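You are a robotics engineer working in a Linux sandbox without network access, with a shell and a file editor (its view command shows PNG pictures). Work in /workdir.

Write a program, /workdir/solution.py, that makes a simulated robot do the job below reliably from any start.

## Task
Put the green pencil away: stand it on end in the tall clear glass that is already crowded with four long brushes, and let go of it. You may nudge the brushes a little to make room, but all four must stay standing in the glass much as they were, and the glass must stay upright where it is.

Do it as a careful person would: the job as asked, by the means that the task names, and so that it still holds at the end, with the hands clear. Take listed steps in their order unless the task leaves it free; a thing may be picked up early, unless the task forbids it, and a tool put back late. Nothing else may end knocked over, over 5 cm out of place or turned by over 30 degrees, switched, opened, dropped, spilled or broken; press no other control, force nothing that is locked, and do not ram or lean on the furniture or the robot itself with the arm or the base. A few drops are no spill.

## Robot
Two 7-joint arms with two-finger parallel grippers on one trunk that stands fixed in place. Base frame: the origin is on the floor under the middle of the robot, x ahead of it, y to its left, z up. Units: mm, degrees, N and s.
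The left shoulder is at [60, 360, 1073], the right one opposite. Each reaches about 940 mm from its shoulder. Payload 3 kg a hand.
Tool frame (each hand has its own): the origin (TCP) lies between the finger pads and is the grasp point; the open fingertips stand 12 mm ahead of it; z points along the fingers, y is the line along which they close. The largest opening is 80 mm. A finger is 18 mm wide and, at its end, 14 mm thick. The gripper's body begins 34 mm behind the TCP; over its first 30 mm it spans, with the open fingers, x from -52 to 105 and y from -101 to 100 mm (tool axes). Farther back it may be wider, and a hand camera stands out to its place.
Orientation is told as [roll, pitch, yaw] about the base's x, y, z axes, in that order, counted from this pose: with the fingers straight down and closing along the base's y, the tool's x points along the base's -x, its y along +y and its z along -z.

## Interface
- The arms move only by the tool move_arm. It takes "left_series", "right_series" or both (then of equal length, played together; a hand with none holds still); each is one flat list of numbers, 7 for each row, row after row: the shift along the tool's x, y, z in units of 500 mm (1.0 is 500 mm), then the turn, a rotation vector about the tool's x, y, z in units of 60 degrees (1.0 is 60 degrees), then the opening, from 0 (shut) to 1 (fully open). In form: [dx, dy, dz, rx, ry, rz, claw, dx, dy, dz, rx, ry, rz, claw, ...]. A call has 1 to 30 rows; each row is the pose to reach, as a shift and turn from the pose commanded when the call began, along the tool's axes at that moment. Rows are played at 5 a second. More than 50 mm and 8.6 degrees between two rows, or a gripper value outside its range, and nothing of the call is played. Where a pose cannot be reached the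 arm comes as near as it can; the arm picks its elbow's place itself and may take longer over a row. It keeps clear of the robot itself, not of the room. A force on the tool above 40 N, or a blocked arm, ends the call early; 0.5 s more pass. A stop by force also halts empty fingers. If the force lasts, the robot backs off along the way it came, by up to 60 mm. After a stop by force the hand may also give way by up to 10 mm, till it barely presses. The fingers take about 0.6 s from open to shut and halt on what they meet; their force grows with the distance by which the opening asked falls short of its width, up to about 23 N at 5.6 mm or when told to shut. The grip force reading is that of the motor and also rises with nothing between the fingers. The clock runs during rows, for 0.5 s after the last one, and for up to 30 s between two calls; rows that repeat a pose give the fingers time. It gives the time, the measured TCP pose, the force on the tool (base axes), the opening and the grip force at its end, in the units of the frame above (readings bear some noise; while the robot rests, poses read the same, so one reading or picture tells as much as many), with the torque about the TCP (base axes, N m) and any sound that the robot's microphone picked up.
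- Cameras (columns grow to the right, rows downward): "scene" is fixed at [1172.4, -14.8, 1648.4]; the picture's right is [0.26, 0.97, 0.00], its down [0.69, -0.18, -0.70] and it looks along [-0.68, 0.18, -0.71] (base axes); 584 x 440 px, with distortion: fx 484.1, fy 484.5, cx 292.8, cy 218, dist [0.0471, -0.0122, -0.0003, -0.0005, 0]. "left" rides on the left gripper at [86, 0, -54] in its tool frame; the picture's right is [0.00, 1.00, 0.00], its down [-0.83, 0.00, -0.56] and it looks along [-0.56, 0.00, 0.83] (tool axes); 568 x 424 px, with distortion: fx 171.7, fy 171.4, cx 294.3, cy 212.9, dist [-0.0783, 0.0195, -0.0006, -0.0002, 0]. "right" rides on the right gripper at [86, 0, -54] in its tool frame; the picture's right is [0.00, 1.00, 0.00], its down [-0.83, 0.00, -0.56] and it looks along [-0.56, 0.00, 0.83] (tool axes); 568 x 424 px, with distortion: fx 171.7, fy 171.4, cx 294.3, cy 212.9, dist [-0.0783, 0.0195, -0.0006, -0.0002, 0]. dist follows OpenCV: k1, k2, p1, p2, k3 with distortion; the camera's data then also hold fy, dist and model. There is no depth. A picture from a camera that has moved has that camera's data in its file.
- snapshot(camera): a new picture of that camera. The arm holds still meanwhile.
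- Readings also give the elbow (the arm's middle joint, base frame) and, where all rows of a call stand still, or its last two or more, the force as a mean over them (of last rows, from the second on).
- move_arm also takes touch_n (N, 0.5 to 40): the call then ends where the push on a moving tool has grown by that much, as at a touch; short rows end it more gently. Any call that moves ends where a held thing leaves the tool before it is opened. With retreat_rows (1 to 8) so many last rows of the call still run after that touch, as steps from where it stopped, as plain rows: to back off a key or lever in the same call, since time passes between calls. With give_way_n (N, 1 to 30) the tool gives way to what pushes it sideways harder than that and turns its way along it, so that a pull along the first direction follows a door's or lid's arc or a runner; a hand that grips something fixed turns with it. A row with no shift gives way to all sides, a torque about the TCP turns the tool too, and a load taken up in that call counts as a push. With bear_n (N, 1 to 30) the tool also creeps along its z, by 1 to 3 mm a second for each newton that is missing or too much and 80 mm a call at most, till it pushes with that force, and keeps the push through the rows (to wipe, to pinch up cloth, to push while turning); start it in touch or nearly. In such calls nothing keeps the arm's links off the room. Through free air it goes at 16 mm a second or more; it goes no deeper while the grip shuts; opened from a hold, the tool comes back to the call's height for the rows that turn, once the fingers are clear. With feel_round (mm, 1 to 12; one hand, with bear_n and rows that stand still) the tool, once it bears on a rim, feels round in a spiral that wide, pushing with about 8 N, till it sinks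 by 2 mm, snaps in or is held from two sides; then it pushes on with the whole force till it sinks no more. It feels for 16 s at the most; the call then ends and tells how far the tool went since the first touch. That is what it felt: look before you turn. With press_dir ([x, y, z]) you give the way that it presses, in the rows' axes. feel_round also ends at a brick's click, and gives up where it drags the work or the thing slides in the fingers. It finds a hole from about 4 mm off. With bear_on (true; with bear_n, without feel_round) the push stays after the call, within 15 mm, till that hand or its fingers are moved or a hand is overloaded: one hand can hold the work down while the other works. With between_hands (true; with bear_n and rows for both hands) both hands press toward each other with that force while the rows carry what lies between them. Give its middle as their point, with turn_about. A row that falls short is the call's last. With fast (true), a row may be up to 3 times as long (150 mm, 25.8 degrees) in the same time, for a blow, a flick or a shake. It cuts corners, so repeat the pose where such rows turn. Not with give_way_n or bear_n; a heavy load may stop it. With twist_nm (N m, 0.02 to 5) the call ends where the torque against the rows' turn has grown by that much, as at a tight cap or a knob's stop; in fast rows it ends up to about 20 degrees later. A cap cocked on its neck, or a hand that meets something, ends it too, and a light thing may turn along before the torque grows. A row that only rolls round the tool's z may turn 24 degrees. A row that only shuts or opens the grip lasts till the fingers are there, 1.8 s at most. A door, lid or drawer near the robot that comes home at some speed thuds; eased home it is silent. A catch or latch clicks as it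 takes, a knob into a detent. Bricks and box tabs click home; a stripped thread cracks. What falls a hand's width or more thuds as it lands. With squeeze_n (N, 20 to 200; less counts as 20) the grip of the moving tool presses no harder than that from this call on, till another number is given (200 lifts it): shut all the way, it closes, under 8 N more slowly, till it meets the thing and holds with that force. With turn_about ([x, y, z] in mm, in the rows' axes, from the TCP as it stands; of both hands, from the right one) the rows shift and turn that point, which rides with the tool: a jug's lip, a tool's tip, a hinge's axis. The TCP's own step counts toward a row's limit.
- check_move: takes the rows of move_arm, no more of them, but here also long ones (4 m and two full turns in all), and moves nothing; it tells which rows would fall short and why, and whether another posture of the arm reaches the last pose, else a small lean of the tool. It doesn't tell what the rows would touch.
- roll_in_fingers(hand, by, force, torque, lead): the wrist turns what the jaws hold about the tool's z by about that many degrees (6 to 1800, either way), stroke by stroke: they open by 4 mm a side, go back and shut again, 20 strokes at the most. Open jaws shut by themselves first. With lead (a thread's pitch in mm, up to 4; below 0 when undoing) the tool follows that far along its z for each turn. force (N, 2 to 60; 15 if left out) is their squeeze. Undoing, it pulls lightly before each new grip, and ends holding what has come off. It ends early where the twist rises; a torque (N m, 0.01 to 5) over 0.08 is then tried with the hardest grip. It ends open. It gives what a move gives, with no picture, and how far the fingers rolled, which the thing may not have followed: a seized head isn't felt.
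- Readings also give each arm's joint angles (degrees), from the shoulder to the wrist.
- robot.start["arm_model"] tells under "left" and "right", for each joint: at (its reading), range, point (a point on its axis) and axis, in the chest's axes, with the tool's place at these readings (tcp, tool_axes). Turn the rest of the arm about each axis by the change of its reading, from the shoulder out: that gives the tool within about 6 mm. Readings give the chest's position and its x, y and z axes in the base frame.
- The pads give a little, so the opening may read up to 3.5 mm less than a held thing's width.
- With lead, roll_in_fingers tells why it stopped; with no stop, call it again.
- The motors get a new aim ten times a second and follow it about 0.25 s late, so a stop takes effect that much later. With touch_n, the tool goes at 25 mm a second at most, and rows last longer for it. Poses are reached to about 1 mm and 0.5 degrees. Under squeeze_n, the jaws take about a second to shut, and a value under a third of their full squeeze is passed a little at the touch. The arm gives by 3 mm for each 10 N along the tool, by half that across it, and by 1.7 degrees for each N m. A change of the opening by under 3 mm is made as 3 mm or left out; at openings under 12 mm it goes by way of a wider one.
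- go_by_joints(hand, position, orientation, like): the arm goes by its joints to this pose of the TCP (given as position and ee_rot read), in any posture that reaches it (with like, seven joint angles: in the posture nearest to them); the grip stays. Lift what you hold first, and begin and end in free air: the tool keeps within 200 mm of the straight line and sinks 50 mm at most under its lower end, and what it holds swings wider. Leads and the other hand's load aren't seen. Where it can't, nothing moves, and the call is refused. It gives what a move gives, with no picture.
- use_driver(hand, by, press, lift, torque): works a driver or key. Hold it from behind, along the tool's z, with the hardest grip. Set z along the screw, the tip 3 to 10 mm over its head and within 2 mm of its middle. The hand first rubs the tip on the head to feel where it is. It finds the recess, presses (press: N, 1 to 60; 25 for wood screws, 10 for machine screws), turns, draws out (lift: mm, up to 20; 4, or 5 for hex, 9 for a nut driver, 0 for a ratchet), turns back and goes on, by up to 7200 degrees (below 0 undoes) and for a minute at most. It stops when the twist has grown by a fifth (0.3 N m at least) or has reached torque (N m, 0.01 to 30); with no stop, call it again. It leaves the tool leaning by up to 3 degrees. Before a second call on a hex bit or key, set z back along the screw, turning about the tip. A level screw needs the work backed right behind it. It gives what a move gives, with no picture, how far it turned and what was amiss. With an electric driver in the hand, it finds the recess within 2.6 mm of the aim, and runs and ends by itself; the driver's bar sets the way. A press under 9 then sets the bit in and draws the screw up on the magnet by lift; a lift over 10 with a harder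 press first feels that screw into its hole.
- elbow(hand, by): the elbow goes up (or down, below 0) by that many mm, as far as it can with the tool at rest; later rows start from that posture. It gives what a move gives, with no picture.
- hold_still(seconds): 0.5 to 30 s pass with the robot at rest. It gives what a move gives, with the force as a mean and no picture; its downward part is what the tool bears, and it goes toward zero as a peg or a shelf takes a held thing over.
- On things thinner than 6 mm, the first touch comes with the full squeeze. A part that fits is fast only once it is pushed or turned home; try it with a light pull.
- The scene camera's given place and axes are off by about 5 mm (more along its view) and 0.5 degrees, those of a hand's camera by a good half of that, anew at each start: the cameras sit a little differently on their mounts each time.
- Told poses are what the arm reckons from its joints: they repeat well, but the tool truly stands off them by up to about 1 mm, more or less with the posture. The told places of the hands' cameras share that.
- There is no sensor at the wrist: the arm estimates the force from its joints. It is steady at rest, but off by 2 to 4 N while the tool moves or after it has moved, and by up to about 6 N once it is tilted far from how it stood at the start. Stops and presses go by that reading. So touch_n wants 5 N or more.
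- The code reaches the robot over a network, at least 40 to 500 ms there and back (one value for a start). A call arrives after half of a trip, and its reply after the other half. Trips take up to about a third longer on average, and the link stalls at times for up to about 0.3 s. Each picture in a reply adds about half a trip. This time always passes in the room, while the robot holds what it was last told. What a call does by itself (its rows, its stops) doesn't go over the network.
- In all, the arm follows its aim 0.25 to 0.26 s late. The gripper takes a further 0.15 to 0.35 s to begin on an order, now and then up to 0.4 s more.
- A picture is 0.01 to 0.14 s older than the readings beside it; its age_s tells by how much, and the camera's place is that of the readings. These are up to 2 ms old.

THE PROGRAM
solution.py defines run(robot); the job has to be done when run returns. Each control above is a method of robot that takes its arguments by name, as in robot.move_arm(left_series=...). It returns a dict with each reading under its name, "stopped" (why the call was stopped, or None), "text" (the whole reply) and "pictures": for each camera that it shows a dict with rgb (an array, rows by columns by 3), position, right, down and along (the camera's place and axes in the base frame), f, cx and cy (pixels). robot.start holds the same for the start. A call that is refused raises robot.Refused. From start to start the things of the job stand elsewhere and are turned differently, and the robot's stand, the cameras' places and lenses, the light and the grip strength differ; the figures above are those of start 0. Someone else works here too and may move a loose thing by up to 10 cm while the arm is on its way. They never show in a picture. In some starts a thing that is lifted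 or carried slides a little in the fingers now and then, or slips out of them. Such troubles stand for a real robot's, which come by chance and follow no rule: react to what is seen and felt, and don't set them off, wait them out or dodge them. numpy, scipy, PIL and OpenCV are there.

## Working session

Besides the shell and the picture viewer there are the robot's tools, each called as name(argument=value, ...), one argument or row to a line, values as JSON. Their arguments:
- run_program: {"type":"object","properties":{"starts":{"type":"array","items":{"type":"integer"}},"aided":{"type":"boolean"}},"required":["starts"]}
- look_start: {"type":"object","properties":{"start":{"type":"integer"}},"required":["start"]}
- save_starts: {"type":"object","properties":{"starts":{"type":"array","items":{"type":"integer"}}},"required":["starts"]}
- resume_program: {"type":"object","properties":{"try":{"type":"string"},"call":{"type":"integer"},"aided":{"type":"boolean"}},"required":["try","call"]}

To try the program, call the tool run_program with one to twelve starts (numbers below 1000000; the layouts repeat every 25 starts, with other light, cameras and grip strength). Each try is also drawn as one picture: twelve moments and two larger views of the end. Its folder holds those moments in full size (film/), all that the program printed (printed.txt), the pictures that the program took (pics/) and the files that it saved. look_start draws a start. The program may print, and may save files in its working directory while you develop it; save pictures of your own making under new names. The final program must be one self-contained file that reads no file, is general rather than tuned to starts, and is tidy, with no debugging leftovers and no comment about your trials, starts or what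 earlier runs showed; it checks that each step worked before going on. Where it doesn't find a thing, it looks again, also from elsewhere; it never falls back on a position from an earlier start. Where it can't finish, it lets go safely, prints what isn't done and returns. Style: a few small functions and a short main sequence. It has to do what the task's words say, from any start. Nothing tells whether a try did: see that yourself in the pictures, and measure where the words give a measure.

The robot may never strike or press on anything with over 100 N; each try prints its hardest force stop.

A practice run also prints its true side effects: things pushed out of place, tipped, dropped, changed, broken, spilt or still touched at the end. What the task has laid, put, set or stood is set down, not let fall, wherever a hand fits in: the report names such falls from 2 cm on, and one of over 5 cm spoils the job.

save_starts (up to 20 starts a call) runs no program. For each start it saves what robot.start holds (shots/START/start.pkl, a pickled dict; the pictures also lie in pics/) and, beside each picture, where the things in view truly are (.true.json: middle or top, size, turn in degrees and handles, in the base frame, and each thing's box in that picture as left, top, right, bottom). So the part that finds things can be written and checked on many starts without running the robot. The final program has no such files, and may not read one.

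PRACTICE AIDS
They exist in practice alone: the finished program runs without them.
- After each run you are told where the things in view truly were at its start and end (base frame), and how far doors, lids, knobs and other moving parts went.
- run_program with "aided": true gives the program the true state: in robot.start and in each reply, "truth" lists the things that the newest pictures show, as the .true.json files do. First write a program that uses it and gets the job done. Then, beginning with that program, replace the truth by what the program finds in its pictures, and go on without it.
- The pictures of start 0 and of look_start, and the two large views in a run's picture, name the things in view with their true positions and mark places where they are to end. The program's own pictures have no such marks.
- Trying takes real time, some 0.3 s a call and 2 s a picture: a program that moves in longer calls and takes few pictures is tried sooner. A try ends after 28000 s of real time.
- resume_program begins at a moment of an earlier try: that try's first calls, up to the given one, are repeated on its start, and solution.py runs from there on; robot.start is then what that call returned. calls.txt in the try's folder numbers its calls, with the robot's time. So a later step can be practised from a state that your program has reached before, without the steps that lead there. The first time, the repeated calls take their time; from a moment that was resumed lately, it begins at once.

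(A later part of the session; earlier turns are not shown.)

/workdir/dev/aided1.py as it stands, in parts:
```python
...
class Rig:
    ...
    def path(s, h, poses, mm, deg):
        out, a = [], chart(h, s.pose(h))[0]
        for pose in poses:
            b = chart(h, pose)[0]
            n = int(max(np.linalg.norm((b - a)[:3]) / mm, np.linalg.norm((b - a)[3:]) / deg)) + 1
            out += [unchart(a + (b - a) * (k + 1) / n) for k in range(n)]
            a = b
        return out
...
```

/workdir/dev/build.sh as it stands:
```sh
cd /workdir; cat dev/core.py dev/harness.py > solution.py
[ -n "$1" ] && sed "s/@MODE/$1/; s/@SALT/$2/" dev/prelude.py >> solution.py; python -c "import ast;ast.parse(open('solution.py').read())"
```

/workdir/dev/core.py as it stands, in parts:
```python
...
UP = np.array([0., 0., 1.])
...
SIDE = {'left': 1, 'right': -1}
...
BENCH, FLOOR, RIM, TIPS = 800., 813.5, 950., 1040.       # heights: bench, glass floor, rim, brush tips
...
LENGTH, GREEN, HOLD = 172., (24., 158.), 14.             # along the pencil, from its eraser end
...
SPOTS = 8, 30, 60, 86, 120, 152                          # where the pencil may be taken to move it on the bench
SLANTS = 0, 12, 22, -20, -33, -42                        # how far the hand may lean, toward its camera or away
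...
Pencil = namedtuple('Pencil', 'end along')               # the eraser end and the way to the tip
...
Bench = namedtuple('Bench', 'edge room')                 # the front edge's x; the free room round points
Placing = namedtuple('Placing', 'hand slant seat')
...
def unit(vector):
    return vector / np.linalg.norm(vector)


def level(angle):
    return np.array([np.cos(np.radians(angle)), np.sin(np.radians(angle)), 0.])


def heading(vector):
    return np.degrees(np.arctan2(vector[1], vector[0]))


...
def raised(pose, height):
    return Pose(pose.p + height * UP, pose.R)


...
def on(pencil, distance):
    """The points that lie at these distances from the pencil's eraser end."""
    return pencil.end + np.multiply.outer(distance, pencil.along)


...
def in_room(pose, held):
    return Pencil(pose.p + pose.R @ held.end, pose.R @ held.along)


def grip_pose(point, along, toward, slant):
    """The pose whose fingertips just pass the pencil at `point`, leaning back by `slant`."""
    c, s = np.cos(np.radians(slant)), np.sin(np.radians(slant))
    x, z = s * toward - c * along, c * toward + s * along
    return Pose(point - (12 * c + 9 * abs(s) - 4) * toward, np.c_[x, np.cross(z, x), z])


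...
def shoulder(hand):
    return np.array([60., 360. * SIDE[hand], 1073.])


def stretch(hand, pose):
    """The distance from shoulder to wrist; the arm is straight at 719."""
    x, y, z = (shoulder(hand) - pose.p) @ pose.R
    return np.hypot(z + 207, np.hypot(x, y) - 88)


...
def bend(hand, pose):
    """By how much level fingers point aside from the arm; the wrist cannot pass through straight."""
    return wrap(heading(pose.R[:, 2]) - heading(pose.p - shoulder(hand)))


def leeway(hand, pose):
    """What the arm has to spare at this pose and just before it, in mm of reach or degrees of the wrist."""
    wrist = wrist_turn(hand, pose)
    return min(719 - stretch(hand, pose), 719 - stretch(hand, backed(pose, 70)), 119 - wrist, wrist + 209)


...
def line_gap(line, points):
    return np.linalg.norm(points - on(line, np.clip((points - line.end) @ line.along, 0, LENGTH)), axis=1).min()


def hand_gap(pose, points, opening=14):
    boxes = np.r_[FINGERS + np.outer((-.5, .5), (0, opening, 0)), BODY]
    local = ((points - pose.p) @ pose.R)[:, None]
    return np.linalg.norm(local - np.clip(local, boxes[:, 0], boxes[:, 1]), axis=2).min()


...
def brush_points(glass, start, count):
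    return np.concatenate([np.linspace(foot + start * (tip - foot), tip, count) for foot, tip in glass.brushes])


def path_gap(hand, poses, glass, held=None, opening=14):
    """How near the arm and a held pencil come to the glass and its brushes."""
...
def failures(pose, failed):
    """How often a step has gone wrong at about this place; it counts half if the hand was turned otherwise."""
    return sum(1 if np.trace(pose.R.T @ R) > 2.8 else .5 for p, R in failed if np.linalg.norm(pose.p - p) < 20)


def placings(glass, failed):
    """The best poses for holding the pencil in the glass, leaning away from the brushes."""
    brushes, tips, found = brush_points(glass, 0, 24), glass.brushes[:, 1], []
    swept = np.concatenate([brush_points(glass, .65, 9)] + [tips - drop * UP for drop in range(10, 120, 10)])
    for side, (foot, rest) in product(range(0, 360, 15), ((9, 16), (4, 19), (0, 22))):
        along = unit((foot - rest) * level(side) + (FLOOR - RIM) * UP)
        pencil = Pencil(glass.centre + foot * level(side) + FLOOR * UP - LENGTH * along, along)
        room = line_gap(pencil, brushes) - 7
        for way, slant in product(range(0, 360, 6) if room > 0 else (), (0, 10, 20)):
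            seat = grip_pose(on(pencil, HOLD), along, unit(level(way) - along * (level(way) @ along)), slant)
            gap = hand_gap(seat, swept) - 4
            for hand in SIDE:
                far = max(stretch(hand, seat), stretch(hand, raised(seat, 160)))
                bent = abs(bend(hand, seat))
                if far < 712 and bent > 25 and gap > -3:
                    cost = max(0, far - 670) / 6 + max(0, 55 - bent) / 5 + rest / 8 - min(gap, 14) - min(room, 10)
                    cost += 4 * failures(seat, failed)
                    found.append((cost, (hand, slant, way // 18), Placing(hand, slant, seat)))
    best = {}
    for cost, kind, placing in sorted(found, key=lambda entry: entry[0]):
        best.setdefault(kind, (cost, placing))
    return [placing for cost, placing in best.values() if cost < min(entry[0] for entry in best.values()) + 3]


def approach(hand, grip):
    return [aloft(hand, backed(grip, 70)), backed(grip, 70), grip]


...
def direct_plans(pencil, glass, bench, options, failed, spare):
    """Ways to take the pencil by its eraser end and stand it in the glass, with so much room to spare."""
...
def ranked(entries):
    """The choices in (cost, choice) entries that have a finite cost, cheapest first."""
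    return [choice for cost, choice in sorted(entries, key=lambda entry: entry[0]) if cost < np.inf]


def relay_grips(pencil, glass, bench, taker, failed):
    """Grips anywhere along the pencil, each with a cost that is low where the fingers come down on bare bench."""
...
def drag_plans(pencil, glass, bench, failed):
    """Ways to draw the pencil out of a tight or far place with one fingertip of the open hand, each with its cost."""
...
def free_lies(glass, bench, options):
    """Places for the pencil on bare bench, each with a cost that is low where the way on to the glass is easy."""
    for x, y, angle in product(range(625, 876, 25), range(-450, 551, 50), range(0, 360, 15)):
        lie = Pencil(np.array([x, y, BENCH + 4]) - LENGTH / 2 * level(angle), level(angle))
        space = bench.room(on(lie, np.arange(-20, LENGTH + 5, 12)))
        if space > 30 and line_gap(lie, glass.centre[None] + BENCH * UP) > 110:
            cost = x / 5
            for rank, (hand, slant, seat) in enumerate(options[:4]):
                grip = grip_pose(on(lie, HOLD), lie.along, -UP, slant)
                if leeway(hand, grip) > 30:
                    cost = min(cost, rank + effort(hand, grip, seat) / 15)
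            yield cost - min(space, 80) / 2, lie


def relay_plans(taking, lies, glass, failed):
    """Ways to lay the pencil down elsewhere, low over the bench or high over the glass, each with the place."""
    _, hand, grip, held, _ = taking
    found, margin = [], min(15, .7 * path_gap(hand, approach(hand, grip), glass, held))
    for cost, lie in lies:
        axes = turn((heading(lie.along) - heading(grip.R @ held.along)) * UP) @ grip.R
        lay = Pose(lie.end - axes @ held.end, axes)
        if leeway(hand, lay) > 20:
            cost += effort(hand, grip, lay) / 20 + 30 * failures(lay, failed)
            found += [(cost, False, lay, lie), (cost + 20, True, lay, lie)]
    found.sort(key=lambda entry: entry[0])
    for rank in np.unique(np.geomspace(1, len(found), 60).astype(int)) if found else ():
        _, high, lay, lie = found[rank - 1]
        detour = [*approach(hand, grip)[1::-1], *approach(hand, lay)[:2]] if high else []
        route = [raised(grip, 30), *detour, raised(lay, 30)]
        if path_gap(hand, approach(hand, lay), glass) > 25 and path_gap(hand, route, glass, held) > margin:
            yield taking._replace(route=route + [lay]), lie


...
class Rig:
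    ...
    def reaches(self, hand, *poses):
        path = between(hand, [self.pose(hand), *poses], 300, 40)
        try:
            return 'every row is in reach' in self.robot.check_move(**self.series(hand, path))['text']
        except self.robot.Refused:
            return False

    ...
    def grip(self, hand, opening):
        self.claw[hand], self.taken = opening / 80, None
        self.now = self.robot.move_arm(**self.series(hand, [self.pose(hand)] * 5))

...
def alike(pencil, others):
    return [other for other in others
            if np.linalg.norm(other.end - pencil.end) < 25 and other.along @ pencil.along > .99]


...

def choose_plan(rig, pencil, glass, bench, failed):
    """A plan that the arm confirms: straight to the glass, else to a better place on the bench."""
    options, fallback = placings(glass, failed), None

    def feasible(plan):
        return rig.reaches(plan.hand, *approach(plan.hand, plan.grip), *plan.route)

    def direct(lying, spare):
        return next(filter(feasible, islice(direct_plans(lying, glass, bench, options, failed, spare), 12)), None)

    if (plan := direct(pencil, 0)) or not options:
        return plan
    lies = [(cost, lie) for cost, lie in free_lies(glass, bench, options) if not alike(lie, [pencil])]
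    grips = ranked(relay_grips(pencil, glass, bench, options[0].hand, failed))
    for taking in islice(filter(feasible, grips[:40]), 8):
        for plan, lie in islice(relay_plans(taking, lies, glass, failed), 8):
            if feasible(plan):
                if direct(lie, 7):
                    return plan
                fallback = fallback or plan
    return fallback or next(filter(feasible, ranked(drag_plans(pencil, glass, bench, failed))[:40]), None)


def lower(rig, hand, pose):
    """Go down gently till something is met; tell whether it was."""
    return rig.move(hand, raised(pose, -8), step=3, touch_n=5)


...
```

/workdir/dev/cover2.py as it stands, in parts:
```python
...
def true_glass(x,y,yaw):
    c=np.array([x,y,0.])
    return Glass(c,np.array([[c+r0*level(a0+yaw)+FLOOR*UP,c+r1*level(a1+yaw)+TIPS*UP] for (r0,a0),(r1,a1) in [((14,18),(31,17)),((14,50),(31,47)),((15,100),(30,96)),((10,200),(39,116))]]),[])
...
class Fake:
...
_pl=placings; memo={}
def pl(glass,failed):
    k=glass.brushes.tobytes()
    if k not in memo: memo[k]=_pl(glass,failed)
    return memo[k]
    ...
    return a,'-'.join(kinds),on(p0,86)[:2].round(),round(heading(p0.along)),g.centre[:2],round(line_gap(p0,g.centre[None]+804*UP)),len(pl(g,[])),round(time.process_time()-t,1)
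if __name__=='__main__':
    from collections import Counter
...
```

View /workdir/dev/out.png

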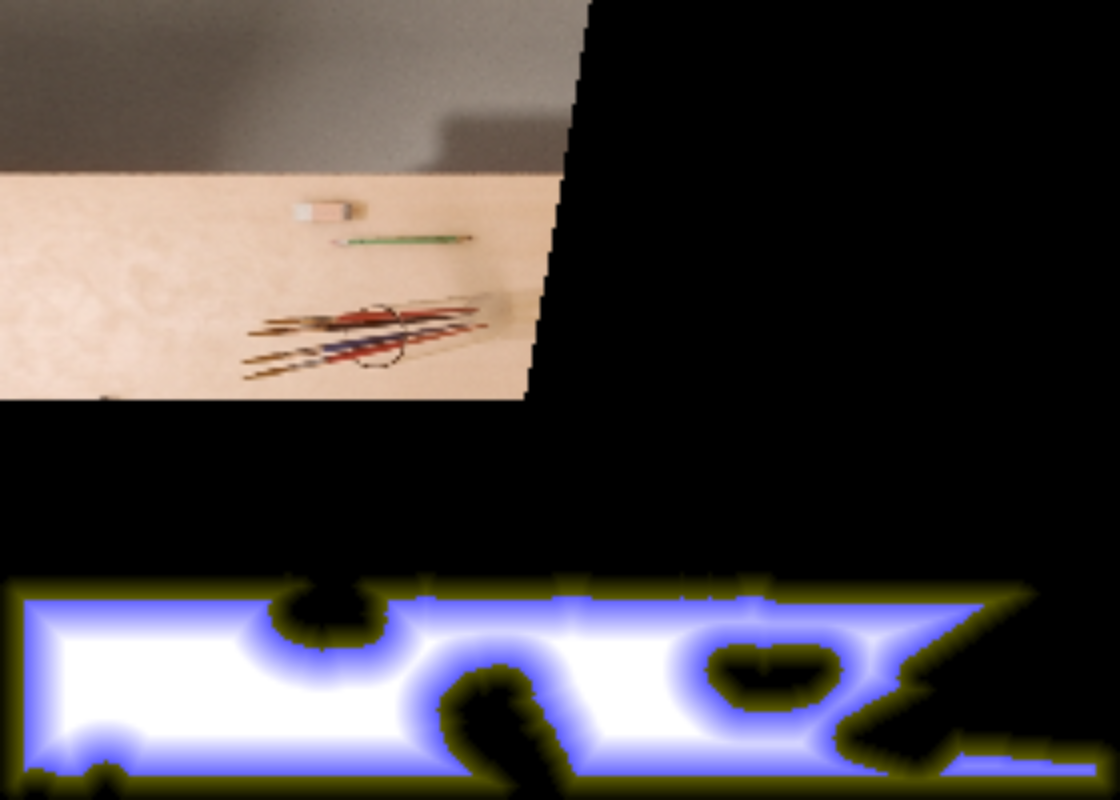

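```bash
cd /workdir && cat > dev/cover3.py <<'E'
import sys; sys.path.insert(0,'dev')
from cover2 import *
from collections import Counter
def case3(seed,mode):
    r=np.random.default_rng(seed+1000)
    while True:
        e=r.uniform(580,725) if mode!='far' else r.uniform(690,725)
        x,y=e+r.uniform(40,260),(r.uniform(-250,470) if mode!='far' else r.uniform(-150,150))
        d=np.hypot(x-60,360-abs(y))
        if d<895 and (mode!='far' or d>840): break
    g=true_glass(x,y,r.uniform(0,360))
    while True:
        c=np.array([r.uniform(e+25,min(e+260,930)),r.uniform(-450,450),804])
        a=r.uniform(0,360); p=Pencil(c-86*level(a),level(a))
        if np.hypot(c[0]-60,360-abs(c[1]))<900 and line_gap(p,g.centre[None]+804*UP)>45: break
    while True:
        er=np.array([r.uniform(e+20,e+150),r.uniform(-400,200),804])
        if line_gap(p,er[None])>50: break
    room=lambda P:max(0,min((P[:,0]-e-8).min(),(min(e+330,995)-P[:,0]).min(),np.linalg.norm(P[:,:2]-g.centre[:2],axis=1).min()-60,np.linalg.norm(P[:,:2]-er[:2],axis=1).min()-45))
    return p,g,Bench(e+5,room)
def job3(a):
    p,g,b=case3(*a); kinds=[]; p0=p; failed=[]; tm=0
    for _ in range(7):
        t=time.process_time(); plan=core.choose_plan(Fake(),p,g,b,failed); tm=max(tm,time.process_time()-t)
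        kinds.append(plan.kind[:2]+plan.hand[0].upper() if plan else 'none')
        if not plan or plan.kind=='direct': break
        if plan.kind=='drag': p=Pencil(p.end+plan.route[0].p-plan.grip.p,p.along)
        else: p=in_room(plan.route[-1],plan.held)
    return a,'-'.join(kinds),on(p0,86)[:2].round(),round(heading(p0.along)),g.centre[:2].round(),round(heading(g.brushes[:,1].mean(0)-g.centre)),round(b.edge),len(pl(g,[])),round(tm,1)
if __name__=='__main__':
    n=int(sys.argv[1])
    for mode in sys.argv[2:]:
        with Pool(2) as P: R=P.map(job3,[(s,mode) for s in range(n)],1)
        print(mode,Counter(r[1].replace('L','').replace('R','') for r in R),'time',np.percentile([r[-1] for r in R],[50,90,100]))
        for r in R:
            if 'di' not in r[1] or r[1].count('-')>2: print('  ',*r,flush=True)
E
time python dev/cover3.py 100 far any
```

```text
far Counter({'re-di': 38, 'di': 27, 're-re-re-re-re-re-re': 16, 'dr-di': 5, 'dr-re-di': 4, 'dr-dr-re-di': 3, 're-re-di': 2, 'dr-dr-re-re-re-re-re': 1, 'dr-dr-re-re-di': 1, 'none': 1, 'dr-re-re-re-re-re-re': 1, 'dr-re-re-re-re-di': 1}) time [1.5  3.21 3.9 ]
   (1, 'far') reL-reL-reL-reL-reL-reL-reL [814. 430.] 140 [845. -51.] 98 726 6 2.2
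   (6, 'far') drR-drR-reR-diR [ 889. -148.] 146 [874. -61.] 158 707 5 3.9
   (8, 'far') drL-drL-reL-reL-reL-reL-reL [894. 201.] -104 [852. -53.] 168 726 5 3.3
   (14, 'far') reR-reR-reR-reR-reR-reR-reR [ 832. -240.] -56 [874. 119.] 70 710 6 2.4
   (17, 'far') reL-reL-reL-reL-reL-reL-reL [795. 353.] -70 [855. -55.] 127 716 5 2.2
   (24, 'far') drL-drL-reL-diR [895. 163.] 83 [ 898. -137.] 32 726 14 3.1
   (25, 'far') reL-reL-reL-reL-reL-reL-reL [794. 129.] -125 [ 897. -101.] 165 724 5 2.2
   (32, 'far') reL-reL-reL-reL-reL-reL-reL [787. 219.] -98 [887. -42.] 85 720 8 2.3
   (37, 'far') drR-drR-reR-reR-diL [ 900. -160.] 115 [873.  77.] 36 711 8 3.1
   (41, 'far') none [880. 240.] 80 [915. 121.] 170 725 0 0.7
   (47, 'far') reR-reR-reR-reR-reR-reR-reR [ 888. -207.] 17 [843. -51.] -82 714 6 2.3
   (57, 'far') reL-reL-reL-reL-reL-reL-reL [804. 208.] -35 [852. -52.] 135 709 6 2.4
   (58, 'far') reR-reR-reR-reR-reR-reR-reR [ 816. -448.] -80 [865. 117.] -162 723 6 2.2
   (62, 'far') reL-reL-reL-reL-reL-reL-reL [815. 389.] 153 [ 920. -123.] 155 720 2 2.1
   (69, 'far') drL-drL-reL-diL [916. 218.] -106 [850.  64.] 57 700 6 2.4
   (75, 'far') reR-reR-reR-reR-reR-reR-reR [ 873. -103.] -98 [879.  68.] -134 707 3 2.5
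   (77, 'far') reR-reR-reR-reR-reR-reR-reR [ 914. -372.] 167 [867. 114.] -108 727 6 2.1
   (82, 'far') reL-reL-reL-reL-reL-reL-reL [893. 289.] -47 [858. -79.] 96 722 6 2.1
   (85, 'far') reR-reR-reR-reR-reR-reR-reR [ 862. -319.] 151 [860.  64.] -104 725 5 2.0
   (88, 'far') reR-reR-reR-reR-reR-reR-reR [ 784. -275.] -67 [887. 121.] -79 724 4 2.3
   (89, 'far') drL-reL-reL-reL-reL-reL-reL [872. 315.] -90 [849. -42.] 91 712 6 3.8
   (90, 'far') reR-reR-reR-reR-reR-reR-reR [ 832. -189.] -119 [929. 149.] -103 717 6 2.1
   (97, 'far') drL-reL-reL-reL-reL-diR [859.  91.] -116 [860. -77.] 102 711 6 2.9
   (99, 'far') reR-reR-reR-reR-reR-reR-reR [ 839. -253.] -35 [852.  20.] -51 697 6 2.3
any Counter({'re-di': 53, 'di': 37, 'dr-re-di': 4, 're-re-di': 2, 're-re-re-re-re-re-re': 2, 'dr-dr-re-re-re-re-re': 1, 'none': 1}) time [1.5 2.2 3.7]
   (32, 'any') reR-reR-reR-reR-reR-reR-reR [ 851. -126.] 12 [799. 467.] -31 712 12 2.2
   (47, 'any') reR-reR-reR-reR-reR-reR-reR [ 869. -207.] 17 [794. -13.] -82 665 9 2.9
   (51, 'any') drL-drL-reL-reL-reL-reL-reL [869.   7.] -147 [ 776. -110.] 140 697 5 2.7
   (98, 'any') none [850. 377.] -60 [778. 408.] -96 660 6 2.7
real	5m13.723s
user	9m33.566s
sys	0m0.247s
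```

```bash
cd /workdir && python - <<'E'
s=open('dev/core.py').read()
def rep(a,b):
    global s
    assert s.count(a)==1,a
    s=s.replace(a,b)
rep("""            cost = x / 5
""","""            cost = line_gap(lie, shoulder(options[0].hand)[None]) / 2
""")
rep('''    """Ways to lay the pencil down elsewhere, low over the bench or high over the glass, each with the place."""''',
    '''    """Ways to lay the pencil down elsewhere, low over the bench or high over the glass, each with its cost."""''')
rep("""            found += [(cost, False, lay, lie), (cost + 20, True, lay, lie)]
""","""            found += [(cost, False, lay), (cost + 20, True, lay)]
""")
rep("""        _, high, lay, lie = found[rank - 1]
""","""        cost, high, lay = found[rank - 1]
""")
rep("""            yield taking._replace(route=route + [lay]), lie
""","""            yield cost, taking._replace(route=route + [lay])
""")
rep('''    """A plan that the arm confirms: straight to the glass, else to a better place on the bench."""
    options, fallback = placings(glass, failed), None
''','''    """A plan that the arm confirms: straight to the glass, else to a place that allows it, else a step that way."""
    options, steps = placings(glass, failed), []
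''')
rep("""    for taking in islice(filter(feasible, grips[:40]), 8):
        for plan, lie in islice(relay_plans(taking, lies, glass, failed), 8):
            if feasible(plan):
                if direct(lie, 7):
                    return plan
                fallback = fallback or plan
    return fallback or next(filter(feasible, ranked(drag_plans(pencil, glass, bench, failed))[:40]), None)
""","""    for rank, taking in enumerate(filter(feasible, grips[:40])):
        for cost, plan in islice(relay_plans(taking, lies, glass, failed), 6):
            if direct(in_room(plan.route[-1], plan.held), 7) and feasible(plan):
                return plan
            steps.append((cost + rank, plan))
    return first_feasible(ranked(steps)) or first_feasible(ranked(drag_plans(pencil, glass, bench, failed)))
""")
rep("""    def direct(lying, spare):
        return next(filter(feasible, islice(direct_plans(lying, glass, bench, options, failed, spare), 12)), None)
""","""    def first_feasible(plans):
        return next(filter(feasible, islice(plans, 30)), None)

    def direct(lying, spare):
        return first_feasible(direct_plans(lying, glass, bench, options, failed, spare))
""")
open('dev/core.py','w').write(s)
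E
time python dev/cover3.py 100 far any
```

```text
far Counter({'re-di': 44, 'di': 27, 're-re-re-re-re-re-re': 8, 'dr-di': 5, 'dr-dr-re-di': 4, 're-re-di': 4, 'dr-re-di': 4, 'dr-dr-re-re-re-re-re': 1, 'none': 1, 'dr-re-re-re-di': 1, 'dr-re-re-re-re-re-di': 1}) time [ 1.5   4.91 10.2 ]
   (1, 'far') reL-reL-reL-reL-reL-reL-reL [814. 430.] 140 [845. -51.] 98 726 6 4.5
   (6, 'far') drR-drR-reR-diR [ 889. -148.] 146 [874. -61.] 158 707 5 4.0
   (8, 'far') drL-drL-reL-reL-reL-reL-reL [894. 201.] -104 [852. -53.] 168 726 5 4.2
   (17, 'far') reL-reL-reL-reL-reL-reL-reL [795. 353.] -70 [855. -55.] 127 716 5 5.1
   (24, 'far') drL-drL-reL-diR [895. 163.] 83 [ 898. -137.] 32 726 14 3.1
   (32, 'far') reL-reL-reL-reL-reL-reL-reL [787. 219.] -98 [887. -42.] 85 720 8 5.6
   (37, 'far') drR-drR-reR-diL [ 900. -160.] 115 [873.  77.] 36 711 8 8.7
   (41, 'far') none [880. 240.] 80 [915. 121.] 170 725 0 0.7
   (47, 'far') reR-reR-reR-reR-reR-reR-reR [ 888. -207.] 17 [843. -51.] -82 714 6 4.6
   (57, 'far') reL-reL-reL-reL-reL-reL-reL [804. 208.] -35 [852. -52.] 135 709 6 6.9
   (69, 'far') drL-drL-reL-diL [916. 218.] -106 [850.  64.] 57 700 6 2.6
   (77, 'far') reR-reR-reR-reR-reR-reR-reR [ 914. -372.] 167 [867. 114.] -108 727 6 3.8
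   (82, 'far') reL-reL-reL-reL-reL-reL-reL [893. 289.] -47 [858. -79.] 96 722 6 4.6
   (88, 'far') reR-reR-reR-reR-reR-reR-reR [ 784. -275.] -67 [887. 121.] -79 724 4 5.0
   (89, 'far') drL-reL-reL-reR-diR [872. 315.] -90 [849. -42.] 91 712 6 4.9
   (97, 'far') drL-reL-reL-reL-reL-reR-diR [859.  91.] -116 [860. -77.] 102 711 6 10.2
any Counter({'re-di': 56, 'di': 37, 'dr-re-di': 4, 're-re-re-re-re-re-re': 1, 'dr-dr-re-re-di': 1, 'none': 1}) time [1.5  2.01 7.8 ]
   (47, 'any') reR-reR-reR-reR-reR-reR-reR [ 869. -207.] 17 [794. -13.] -82 665 9 7.8
   (51, 'any') drL-drL-reL-reR-diR [869.   7.] -147 [ 776. -110.] 140 697 5 5.4
   (98, 'any') none [850. 377.] -60 [778. 408.] -96 660 6 2.5
real	7m7.628s
user	12m20.107s
sys	0m0.311s
```

```bash
cd /workdir && cat > dev/why3.py <<'E'
import sys; sys.path.insert(0,'dev')
from cover3 import *
np.set_printoptions(suppress=True,precision=0,linewidth=200)
def job4(a):
    p,g,b=case3(*a); O=pl(g,[]); out=[f'{a} glass {g.centre[:2]} edge {b.edge:.0f} opts {[(o.hand[0],o.slant,round(heading(o.seat.R[:,2]))) for o in O]}']
    for _ in range(3):
        plan=core.choose_plan(Fake(),p,g,b,[])
        if not plan or plan.kind!='relay': break
        p=in_room(plan.route[-1],plan.held)
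        G=[(round(c),t) for c,t in relay_grips(p,g,b,O[0].hand,[]) if c<np.inf]
        best=max((leeway(O[0].hand,grip_pose(on(p,s),w*p.along,-UP,sl)),s,w,sl) for s in SPOTS for w in (1,-1) for sl in SLANTS)
        gp=grip_pose(on(p,best[1]),best[2]*p.along,-UP,best[3])
        out.append(f"   {plan.hand} -> {on(p,86)[:2]} {heading(p.along):.0f} grips {Counter(t.hand for c,t in G)} taker best {np.round(best)} gap {path_gap(O[0].hand,approach(O[0].hand,gp),g,None,28):.0f}")
    return '\n'.join(out)
with Pool(2) as P:
    for r in P.imap(job4,[(s,'far') for s in (1,17,32,47,57,77,82,88)]+[(47,'any')]): print(r,flush=True)
E
time python dev/why3.py
```

```text
(1, 'far') glass [845. -51.] edge 726 opts [('r', 10, 72), ('r', 0, 72), ('r', 20, 73), ('r', 20, 67), ('r', 10, 66), ('r', 0, 66)]
   left -> [775. 150.] 90 grips Counter({'left': 48}) taker best [ 21.   8.  -1. -42.] gap 0
   left -> [800. 150.] 75 grips Counter({'left': 59}) taker best [ 31.   8.  -1. -42.] gap 0
   left -> [775. 150.] 90 grips Counter({'left': 48}) taker best [ 21.   8.  -1. -42.] gap 0
(17, 'far') glass [855. -55.] edge 716 opts [('r', 10, 73), ('r', 20, 73), ('r', 20, 67), ('r', 0, 72), ('r', 10, 66)]
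   left -> [750. 250.] -90 grips Counter({'left': 65}) taker best [-10. 152.   1. -42.] gap 11
   left -> [775. 250.] -105 grips Counter({'left': 72}) taker best [  2. 152.   1. -42.] gap 38
   left -> [750. 250.] -90 grips Counter({'left': 65}) taker best [-10. 152.   1. -42.] gap 11
(32, 'far') glass [887. -42.] edge 720 opts [('r', 10, 54), ('r', 0, 54), ('r', 20, 49), ('r', 20, 55), ('r', 10, 49), ('r', 0, 48), ('r', 10, 72), ('r', 0, 72)]
   left -> [775.  50.] -90 grips Counter({'left': 36}) taker best [ 46. 152.   1. -42.] gap 0
   left -> [775. 100.] -90 grips Counter({'left': 45}) taker best [ 35. 152.   1. -42.] gap 0
   left -> [775.  50.] -90 grips Counter({'left': 36}) taker best [ 46. 152.   1. -42.] gap 0
(47, 'far') glass [843. -51.] edge 714 opts [('l', 10, -78), ('l', 0, -72), ('l', 10, -72), ('l', 20, -71), ('l', 0, -78), ('l', 20, -77)]
   right -> [ 775. -200.] 105 grips Counter({'right': 53}) taker best [ 27. 152.   1. -42.] gap 0
   right -> [ 750. -200.] 90 grips Counter({'right': 53}) taker best [ 16. 152.   1. -42.] gap 0
   right -> [ 775. -200.] 105 grips Counter({'right': 53}) taker best [ 27. 152.   1. -42.] gap 0
(57, 'far') glass [852. -52.] edge 709 opts [('r', 10, 79), ('r', 20, 73), ('r', 10, 67), ('r', 20, 69), ('r', 0, 71), ('r', 0, 66)]
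   left -> [800. 100.] 60 grips Counter({'left': 19}) taker best [58.  8.  1. 22.] gap 0
   left -> [775. 100.] 75 grips Counter({'left': 45}) taker best [56.  8.  1. 22.] gap 0
   left -> [800. 100.] 60 grips Counter({'left': 19}) taker best [58.  8.  1. 22.] gap 0
(77, 'far') glass [867. 114.] edge 727 opts [('l', 10, -78), ('l', 20, -77), ('l', 10, -72), ('l', 20, -72), ('l', 0, -78), ('l', 0, -72)]
   right -> [ 825. -200.] 120 grips Counter({'right': 42, 'left': 1}) taker best [  9. 152.   1. -42.] gap 64
   right -> [ 800. -200.] 105 grips Counter({'right': 69, 'left': 1}) taker best [  7. 152.   1. -42.] gap 35
   right -> [ 775. -200.] 90 grips Counter({'right': 60}) taker best [ -6. 152.   1. -42.] gap 7
(82, 'far') glass [858. -79.] edge 722 opts [('r', 10, 72), ('r', 0, 72), ('r', 20, 67), ('r', 10, 66), ('r', 0, 66), ('r', 20, 73)]
   left -> [775. 100.] -90 grips Counter({'left': 46}) taker best [ 35. 152.   1. -42.] gap 0
   left -> [800. 100.] -105 grips Counter({'left': 55}) taker best [ 34. 152.   1. -42.] gap 0
   left -> [775. 100.] -90 grips Counter({'left': 46}) taker best [ 35. 152.   1. -42.] gap 0
(88, 'far') glass [887. 121.] edge 724 opts [('l', 10, -72), ('l', 0, -72), ('l', 20, -71), ('l', 10, -78)]
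   right -> [ 800. -200.] -90 grips Counter({'right': 52}) taker best [-23.   8.  -1. -42.] gap 10
   right -> [ 775. -200.] -90 grips Counter({'right': 57}) taker best [ -1.   8.  -1. -42.] gap 35
   right -> [ 800. -200.] -90 grips Counter({'right': 52}) taker best [-23.   8.  -1. -42.] gap 10
(47, 'any') glass [794. -13.] edge 665 opts [('l', 0, -90), ('l', 10, -90), ('l', 20, -89), ('l', 10, -96), ('l', 0, -96), ('l', 20, -95), ('l', 0, -72), ('l', 10, -72), ('l', 20, -71)]
   right -> [ 700. -200.] -90 grips Counter({'right': 53, 'left': 3}) taker best [43.  8.  1. 22.] gap 0
   right -> [ 775. -150.] -45 grips Counter({'right': 17}) taker best [68.  8.  1. 22.] gap 0
   right -> [ 700. -200.] -90 grips Counter({'right': 53, 'left': 3}) taker best [43.  8.  1. 22.] gap 0
real	1m19.850s
user	2m13.864s
sys	0m0.108s
```

```bash
cd /workdir && cat > dev/why4.py <<'E'
import sys; sys.path.insert(0,'dev')
from cover3 import *
np.set_printoptions(suppress=True,precision=0,linewidth=200)
def allp(glass):
    brushes, tips, found = brush_points(glass, 0, 24), glass.brushes[:, 1], []
    swept = np.concatenate([brush_points(glass, .65, 9)] + [tips - drop * UP for drop in range(10, 120, 10)])
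    for side, (foot, rest) in product(range(0, 360, 15), ((9, 16), (4, 19), (0, 22))):
        along = unit((foot - rest) * level(side) + (FLOOR - RIM) * UP)
        pencil = Pencil(glass.centre + foot * level(side) + FLOOR * UP - LENGTH * along, along)
        room = line_gap(pencil, brushes) - 7
        for way, slant in product(range(0, 360, 6) if room > 0 else (), (0, 10, 20)):
            seat = grip_pose(on(pencil, HOLD), along, unit(level(way) - along * (level(way) @ along)), slant)
            gap = hand_gap(seat, swept) - 4
            for hand in SIDE:
                far = max(stretch(hand, seat), stretch(hand, raised(seat, 160)))
                bent = abs(bend(hand, seat))
                if far < 712 and gap > -3:
                    cost = max(0, far - 670) / 6 + max(0, 55 - bent) / 5 + rest / 8 - min(gap, 14) - min(room, 10)
                    found.append((round(cost,1), hand[0], bent>25, slant, way, round(far), round(bend(hand,seat)), round(gap), round(room)))
    return found
def job4(a):
    p,g,b=case3(*a); F=allp(g)
    return f'{a} {g.centre[:2]}\n'+'\n'.join('    '+str([float(x) if isinstance(x,np.floating) else x for x in min([f for f in F if f[1]==h and f[2]==k],default=(h,k))]) for h in 'lr' for k in (True,False))
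with Pool(2) as P:
    for r in P.imap(job4,[(s,'far') for s in (1,17,32,47,57,77,82,88,41)]+[(47,'any')]): print(r.replace('np.','').replace('_',''),flush=True)
E
time python dev/why4.py
```

```text
(1, 'far') [845. -51.]
    [-7.2, 'l', True, 10, 18, 694, 48, 14, 1]
    [4.2, 'l', False, 10, 354, 664, 25, 3, 1]
    [-18.8, 'r', True, 10, 72, 667, 52, 18, 7]
    [-12.0, 'r', False, 20, 42, 622, 23, 14, 6]
(17, 'far') [855. -55.]
    [9.6, 'l', True, 10, 18, 711, 49, 1, 1]
    ['l', False]
    [-15.6, 'r', True, 10, 72, 679, 53, 13, 7]
    [-3.8, 'r', False, 10, 42, 622, 24, 11, 1]
(32, 'far') [887. -42.]
    [-3.8, 'l', True, 10, 6, 697, 34, 14, 1]
    [1.0, 'l', False, 20, 354, 690, 24, 10, 1]
    [-15.1, 'r', True, 10, 54, 673, 35, 18, 8]
    [-13.3, 'r', False, 20, 42, 665, 23, 17, 8]
(47, 'far') [843. -51.]
    [-17.7, 'l', True, 10, 282, 675, -51, 17, 7]
    [-9.0, 'l', False, 10, 312, 636, -20, 14, 5]
    [-14.2, 'r', True, 10, 324, 667, -60, 15, 3]
    [-5.1, 'r', False, 10, 0, 611, -24, 11, 3]
(57, 'far') [852. -52.]
    [12.9, 'l', True, 0, 18, 711, 47, -3, 1]
    ['l', False]
    [-13.1, 'r', True, 10, 78, 693, 58, 13, 6]
    [0.1, 'r', False, 10, 42, 620, 24, 8, 1]
(77, 'far') [867. 114.]
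    [-16.3, 'l', True, 10, 282, 673, -62, 11, 8]
    [-7.5, 'l', False, 20, 324, 609, -23, 14, 3]
    [10.3, 'r', True, 10, 0, 708, -32, -2, 5]
    ['r', False]
(82, 'far') [858. -79.]
    [-1.9, 'l', True, 10, 12, 709, 44, 12, 1]
    [7.9, 'l', False, 0, 354, 691, 24, 3, 1]
    [-18.3, 'r', True, 10, 72, 672, 55, 19, 7]
    [-12.7, 'r', False, 20, 42, 627, 25, 15, 7]
(88, 'far') [887. 121.]
    [-19.7, 'l', True, 10, 288, 668, -56, 17, 8]
    [-7.5, 'l', False, 20, 324, 611, -21, 16, 3]
    [11.9, 'r', True, 20, 6, 711, -26, 1, 3]
    [13.7, 'r', False, 20, 12, 711, -20, 0, 3]
(41, 'far') [915. 121.]
    ['l', True]
    ['l', False]
    ['r', True]
    ['r', False]
(47, 'any') [794. -13.]
    [-19.4, 'l', True, 0, 270, 656, -64, 17, 7]
    [-9.2, 'l', False, 10, 312, 575, -21, 14, 5]
    [-14.3, 'r', True, 10, 318, 666, -69, 15, 3]
    [-2.3, 'r', False, 20, 6, 582, -24, 8, 3]
real	0m5.087s
user	0m7.787s
sys	0m0.097s
```

```bash
cd /workdir && python - <<'E'
s=open('dev/core.py').read()
def rep(a,b):
    global s
    assert s.count(a)==1,a
    s=s.replace(a,b)
rep('''    """The best poses for holding the pencil in the glass, leaning away from the brushes."""
''','''    """Poses for holding the pencil in the glass, leaning away from the brushes, each with its cost and kind."""
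''')
rep("""    brushes, tips, found = brush_points(glass, 0, 24), glass.brushes[:, 1], []
""","""    brushes, tips = brush_points(glass, 0, 24), glass.brushes[:, 1]
""")
rep("""                    cost += 4 * failures(seat, failed)
                    found.append((cost, (hand, slant, way // 18), Placing(hand, slant, seat)))
    best = {}
    for cost, kind, placing in sorted(found, key=lambda entry: entry[0]):
        best.setdefault(kind, (cost, placing))
    return [placing for cost, placing in best.values() if cost < min(entry[0] for entry in best.values()) + 3]
""",'''                    yield cost + 4 * failures(seat, failed), (hand, slant, way // 18), Placing(hand, slant, seat)


def shortlists(glass, failed):
    """The best placings, one of each kind: first the best of all, then the best of the less suited hand."""
    best = {}
    for cost, kind, placing in sorted(placings(glass, failed), key=lambda entry: entry[0]):
        best.setdefault(kind, (cost, placing))
    entries = list(best.values())
    while entries:
        yield [placing for cost, placing in entries if cost < entries[0][0] + 3]
        entries = [(cost, placing) for cost, placing in entries if placing.hand != entries[0][1].hand]
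''')
a=s.index('def choose_plan'); b=s.index('def lower(')
s=s[:a]+'''def confirmed(rig, plans):
    """Those of the first few plans whose poses the arm says it can reach."""
    return (plan for plan in islice(plans, 40) if rig.reaches(plan.hand, *approach(plan.hand, plan.grip), *plan.route))


def choose_plan(rig, pencil, glass, bench, failed):
    """A plan to take the pencil straight to the glass, else to a place that allows it, else a step that way."""
    steps = []
    for options in shortlists(glass, failed):
        for plan in confirmed(rig, direct_plans(pencil, glass, bench, options, failed, 0)):
            return plan
        lies = [(cost, lie) for cost, lie in free_lies(glass, bench, options) if not alike(lie, [pencil])]
        for taking in confirmed(rig, ranked(relay_grips(pencil, glass, bench, options[0].hand, failed))):
            for cost, plan in islice(relay_plans(taking, lies, glass, failed), 6):
                onward = direct_plans(in_room(plan.route[-1], plan.held), glass, bench, options, failed, 7)
                if any(confirmed(rig, onward)) and any(confirmed(rig, [plan])):
                    return plan
                steps.append((cost, plan))
    return (next(confirmed(rig, ranked(steps)), None)
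            or next(confirmed(rig, ranked(drag_plans(pencil, glass, bench, failed))), None))


'''+s[b:]
open('dev/core.py','w').write(s)
c=open('dev/cover2.py').read()
c=c.replace("memo[k]=_pl(glass,failed)","memo[k]=list(_pl(glass,failed))")
open('dev/cover2.py','w').write(c)
E
time python dev/cover3.py 100 far any
```

```text
far Counter({'re-di': 48, 'di': 34, 'dr-di': 6, 'dr-re-di': 5, 'dr-dr-re-di': 3, 'dr-dr-re-re-re-re-re': 1, 'dr-dr-di': 1, 'dr-dr-dr-dr-dr-dr-dr': 1, 're-re-di': 1}) time [ 1.55  4.91 10.  ]
   (6, 'far') drR-drR-reR-diR [ 889. -148.] 146 [874. -61.] 158 707 107 3.9
   (8, 'far') drL-drL-reL-reL-reL-reL-reL [894. 201.] -104 [852. -53.] 168 726 78 4.3
   (24, 'far') drL-drL-reL-diR [895. 163.] 83 [ 898. -137.] 32 726 1009 3.1
   (41, 'far') drL-drL-drL-drL-drL-drL-drL [880. 240.] 80 [915. 121.] 170 725 0 3.4
   (69, 'far') drL-drL-reL-diL [916. 218.] -106 [850.  64.] 57 700 1287 3.1
any Counter({'re-di': 56, 'di': 38, 'dr-re-di': 4, 'dr-dr-re-re-di': 1, 'none': 1}) time [1.55 2.2  6.5 ]
   (51, 'any') drL-drL-reL-reL-diR [869.   7.] -147 [ 776. -110.] 140 697 593 3.2
   (98, 'any') none [850. 377.] -60 [778. 408.] -96 660 984 2.7
real	4m35.551s
user	8m8.578s
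sys	0m0.465s
```

```bash
cd /workdir && python - <<'E'
s=open('dev/core.py').read()
def rep(a,b):
    global s
    assert s.count(a)==1,a
    s=s.replace(a,b)
rep("""    steps = []
    for options in shortlists(glass, failed):
""","""    options, steps = [], []
    for options in shortlists(glass, failed):
""")
rep("""    return (next(confirmed(rig, ranked(steps)), None)
            or next(confirmed(rig, ranked(drag_plans(pencil, glass, bench, failed))), None))
""","""    drags = ranked(drag_plans(pencil, glass, bench, failed)) if options else []
    return next(chain(confirmed(rig, ranked(steps)), confirmed(rig, drags)), None)
""")
open('dev/core.py','w').write(s)
E
awk 'length>120' dev/core.py; cp dev/core.py dev/core_v8.py; sh dev/build.sh
```

```text
(no output)
```

run_program(
  starts=[16,41,66,22],
  aided=true,
)

```text
start 16: the program ran to its end; ended at 196 s after 88 calls; force stops 0; side effects: none; picture: runs/031_start16/film.png
truly, at the start (base frame, mm): pencil middle [795.0, -154.0, 804.0], turned 92.0 degrees; tall glass middle [891.0, -44.0, 875.0], turned -173.0 degrees; art brush middle [872.0, -53.0, 926.0], turned -154.0 degrees; art brush middle [879.0, -62.0, 926.0], turned -123.0 degrees; art brush middle [897.0, -65.0, 926.0], turned -75.0 degrees; art brush middle [906.0, -57.0, 924.0], turned -78.0 degrees
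truly, at the end (base frame, mm): pencil middle [892.0, -26.0, 899.0], turned -89.0 degrees; tall glass middle [891.0, -44.0, 875.0], turned -173.0 degrees; art brush middle [872.0, -53.0, 926.0], turned -154.0 degrees; art brush middle [879.0, -62.0, 926.0], turned -123.0 degrees; art brush middle [897.0, -65.0, 926.0], turned -75.0 degrees; art brush middle [906.0, -57.0, 924.0], turned -78.0 degrees
find_pencil [ 797.1 -151.5] 92 err 2.4 -2.2 -0.2 [2.2s]
choose_plan RELAY right slant -42 at [ 798. -177.] n7 to [768. 125.] way 75 checks 15 [3.5s]
find_pencil [776. 143.] 76 err -4.3 -3.2 0.5 [2.3s]
choose_plan DIRECT left slant 10 at [758.  73.] n5 to [890. -20.] way -66 checks 1 [0.6s]
see_sag 0.13426422161746282 inhand [-4.3  0.1  1.7] sag 0.3 [0.1s]
Done: the pencil stands in the glass, and the brushes are as they were.

start 41: the program ran to its end; ended at 266 s after 203 calls; force stops 0; side effects: none; picture: runs/031_start41/film.png
truly, at the start (base frame, mm): pencil middle [795.0, -154.0, 804.0], turned 92.0 degrees; tall glass middle [891.0, -44.0, 875.0], turned -173.0 degrees; art brush middle [872.0, -53.0, 926.0], turned -154.0 degrees; art brush middle [879.0, -62.0, 926.0], turned -123.0 degrees; art brush middle [897.0, -65.0, 926.0], turned -75.0 degrees; art brush middle [906.0, -57.0, 924.0], turned -78.0 degrees
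truly, at the end (base frame, mm): pencil middle [885.0, -26.0, 899.0], turned -47.0 degrees; tall glass middle [891.0, -44.0, 875.0], turned -173.0 degrees; art brush middle [872.0, -53.0, 926.0], turned -154.0 degrees; art brush middle [879.0, -62.0, 926.0], turned -123.0 degrees; art brush middle [897.0, -65.0, 926.0], turned -75.0 degrees; art brush middle [906.0, -57.0, 924.0], turned -78.0 degrees
find_pencil [ 795.2 -152. ] 92 err 2.0 -0.3 -0.2 [2.2s]
choose_plan DIRECT right slant 10 at [ 797. -224.] n6 to [879. -20.] way -30 checks 41 [6.8s]
Trying again: something is in the way of the hand
find_pencil [ 795.3 -152.1] 92 err 1.8 -0.3 -0.2 [2.3s]
choose_plan RELAY right slant 12 at [ 795. -152.] n3 to [ 800. -150.] way 105 checks 43 [9.2s]
find_pencil [ 800.9 -150.3] 105 err 1.7 -0.4 0.2 [2.3s]
choose_plan DIRECT right slant 10 at [ 820. -220.] n6 to [884. -20.] way -30 checks 35 [8.1s]
see_sag 5.47394842714322 inhand [2.3 2.  7.3] sag 6.1 [0.2s]
Done: the pencil stands in the glass, and the brushes are as they were.

start 66: the program ran to its end; ended at 497 s after 221 calls; force stops 0; side effects: none; picture: runs/031_start66/film.png
truly, at the start (base frame, mm): pencil middle [795.0, -154.0, 804.0], turned 92.0 degrees; tall glass middle [891.0, -44.0, 875.0], turned -173.0 degrees; art brush middle [872.0, -53.0, 926.0], turned -154.0 degrees; art brush middle [879.0, -62.0, 926.0], turned -123.0 degrees; art brush middle [897.0, -65.0, 926.0], turned -75.0 degrees; art brush middle [906.0, -57.0, 924.0], turned -78.0 degrees
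truly, at the end (base frame, mm): pencil middle [893.0, -27.0, 899.0], turned -74.0 degrees; tall glass middle [891.0, -44.0, 875.0], turned -173.0 degrees; art brush middle [872.0, -53.0, 926.0], turned -154.0 degrees; art brush middle [879.0, -62.0, 926.0], turned -123.0 degrees; art brush middle [897.0, -65.0, 926.0], turned -75.0 degrees; art brush middle [906.0, -57.0, 925.0], turned -85.0 degrees
truly, parts that move: engraver emergency stop slides from 0 (shut) to 6 (open) mm: 0 at the start, 0 to 0 on the way, 0 at the end
find_pencil [ 795.1 -152.5] 91 err 1.5 -0.1 -0.5 [2.2s]
choose_plan RELAY right slant 22 at [ 797. -230.] n7 to [770.  95.] way 45 checks 31 [5.9s]
Trying again: something is in the way of the hand
find_pencil [ 794.9 -152. ] 92 err 2.0 0.0 -0.5 [2.3s]
choose_plan RELAY right slant -42 at [ 796. -178.] n7 to [768. 125.] way 75 checks 15 [3.8s]
find_pencil [774.5 148.6] 75 err 0.4 0.7 0.7 [6.4s]
choose_plan DIRECT left slant 10 at [755.  79.] n5 to [894. -22.] way -60 checks 1 [1.0s]
Trying again: the pencil has slipped out of the fingers
find_pencil [771.5  63.7] 77 err 1.8 -0.1 0.6 [6.3s]
choose_plan RELAY left slant 12 at [771.  64.] n3 to [825. 250.] way -105 checks 3 [1.8s]
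find_pencil [825.5 250.1] 75 err 1.7 -2.1 -0.2 [6.3s]
choose_plan DIRECT left slant 10 at [807. 181.] n5 to [894. -22.] way -60 checks 1 [1.0s]
see_sag 5.338248643882188 inhand [3.  0.2 7.7] sag 6.5 [0.2s]
Done: the pencil stands in the glass, and the brushes are as they were.

start 22: the program ran to its end; ended at 251 s after 98 calls; force stops 0; side effects: none; picture: runs/031_start22/film.png
truly, at the start (base frame, mm): pencil middle [826.0, -114.0, 804.0], turned 78.0 degrees; tall glass middle [774.0, 191.0, 875.0], turned 123.0 degrees; art brush middle [758.0, 204.0, 926.0], turned 141.0 degrees; art brush middle [753.0, 194.0, 926.0], turned 172.0 degrees; art brush middle [757.0, 177.0, 926.0], turned -140.0 degrees; art brush middle [769.0, 172.0, 924.0], turned -143.0 degrees; eraser middle [750.0, -359.0, 806.0], turned -90.0 degrees
truly, at the end (base frame, mm): pencil middle [787.0, 200.0, 899.0], turned -142.0 degrees; tall glass middle [774.0, 191.0, 875.0], turned 123.0 degrees; art brush middle [758.0, 204.0, 926.0], turned 141.0 degrees; art brush middle [753.0, 194.0, 926.0], turned 172.0 degrees; art brush middle [757.0, 177.0, 926.0], turned -140.0 degrees; art brush middle [769.0, 172.0, 924.0], turned -143.0 degrees; eraser middle [750.0, -359.0, 806.0], turned -90.0 degrees
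truly, parts that move: engraver emergency stop slides from 0 (shut) to 6 (open) mm: 0 at the start, 0 to 0 on the way, 0 at the end; engraver hood turns from 0 (shut) to 135 (open) degrees: -0 at the start, -0 to -0 on the way, -0 at the end
find_pencil [ 827.2 -114.7] 79 err -0.4 -1.4 1.0 [2.2s]
choose_plan RELAY right slant 22 at [ 827. -115.] n3 to [775.  -0.] way 45 checks 3 [1.6s]
Trying again: the fingers did not shut on the pencil
find_pencil [ 875.2 -182.2] 78 err 0.4 1.9 0.4 [2.2s]
choose_plan RELAY right slant -33 at [ 860. -259.] n3 to [720.   5.] way -45 checks 3 [1.7s]
find_pencil [774.2 -44. ] -44 err 1.6 0.1 0.9 [2.3s]
choose_plan DIRECT left slant 10 at [722.   6.] n5 to [797. 212.] way -91 checks 1 [0.9s]
see_sag 0.2553279457072549 inhand [3.1 0.  0.5] sag 1.1 [0.2s]
Done: the pencil stands in the glass, and the brushes are as they were.
```

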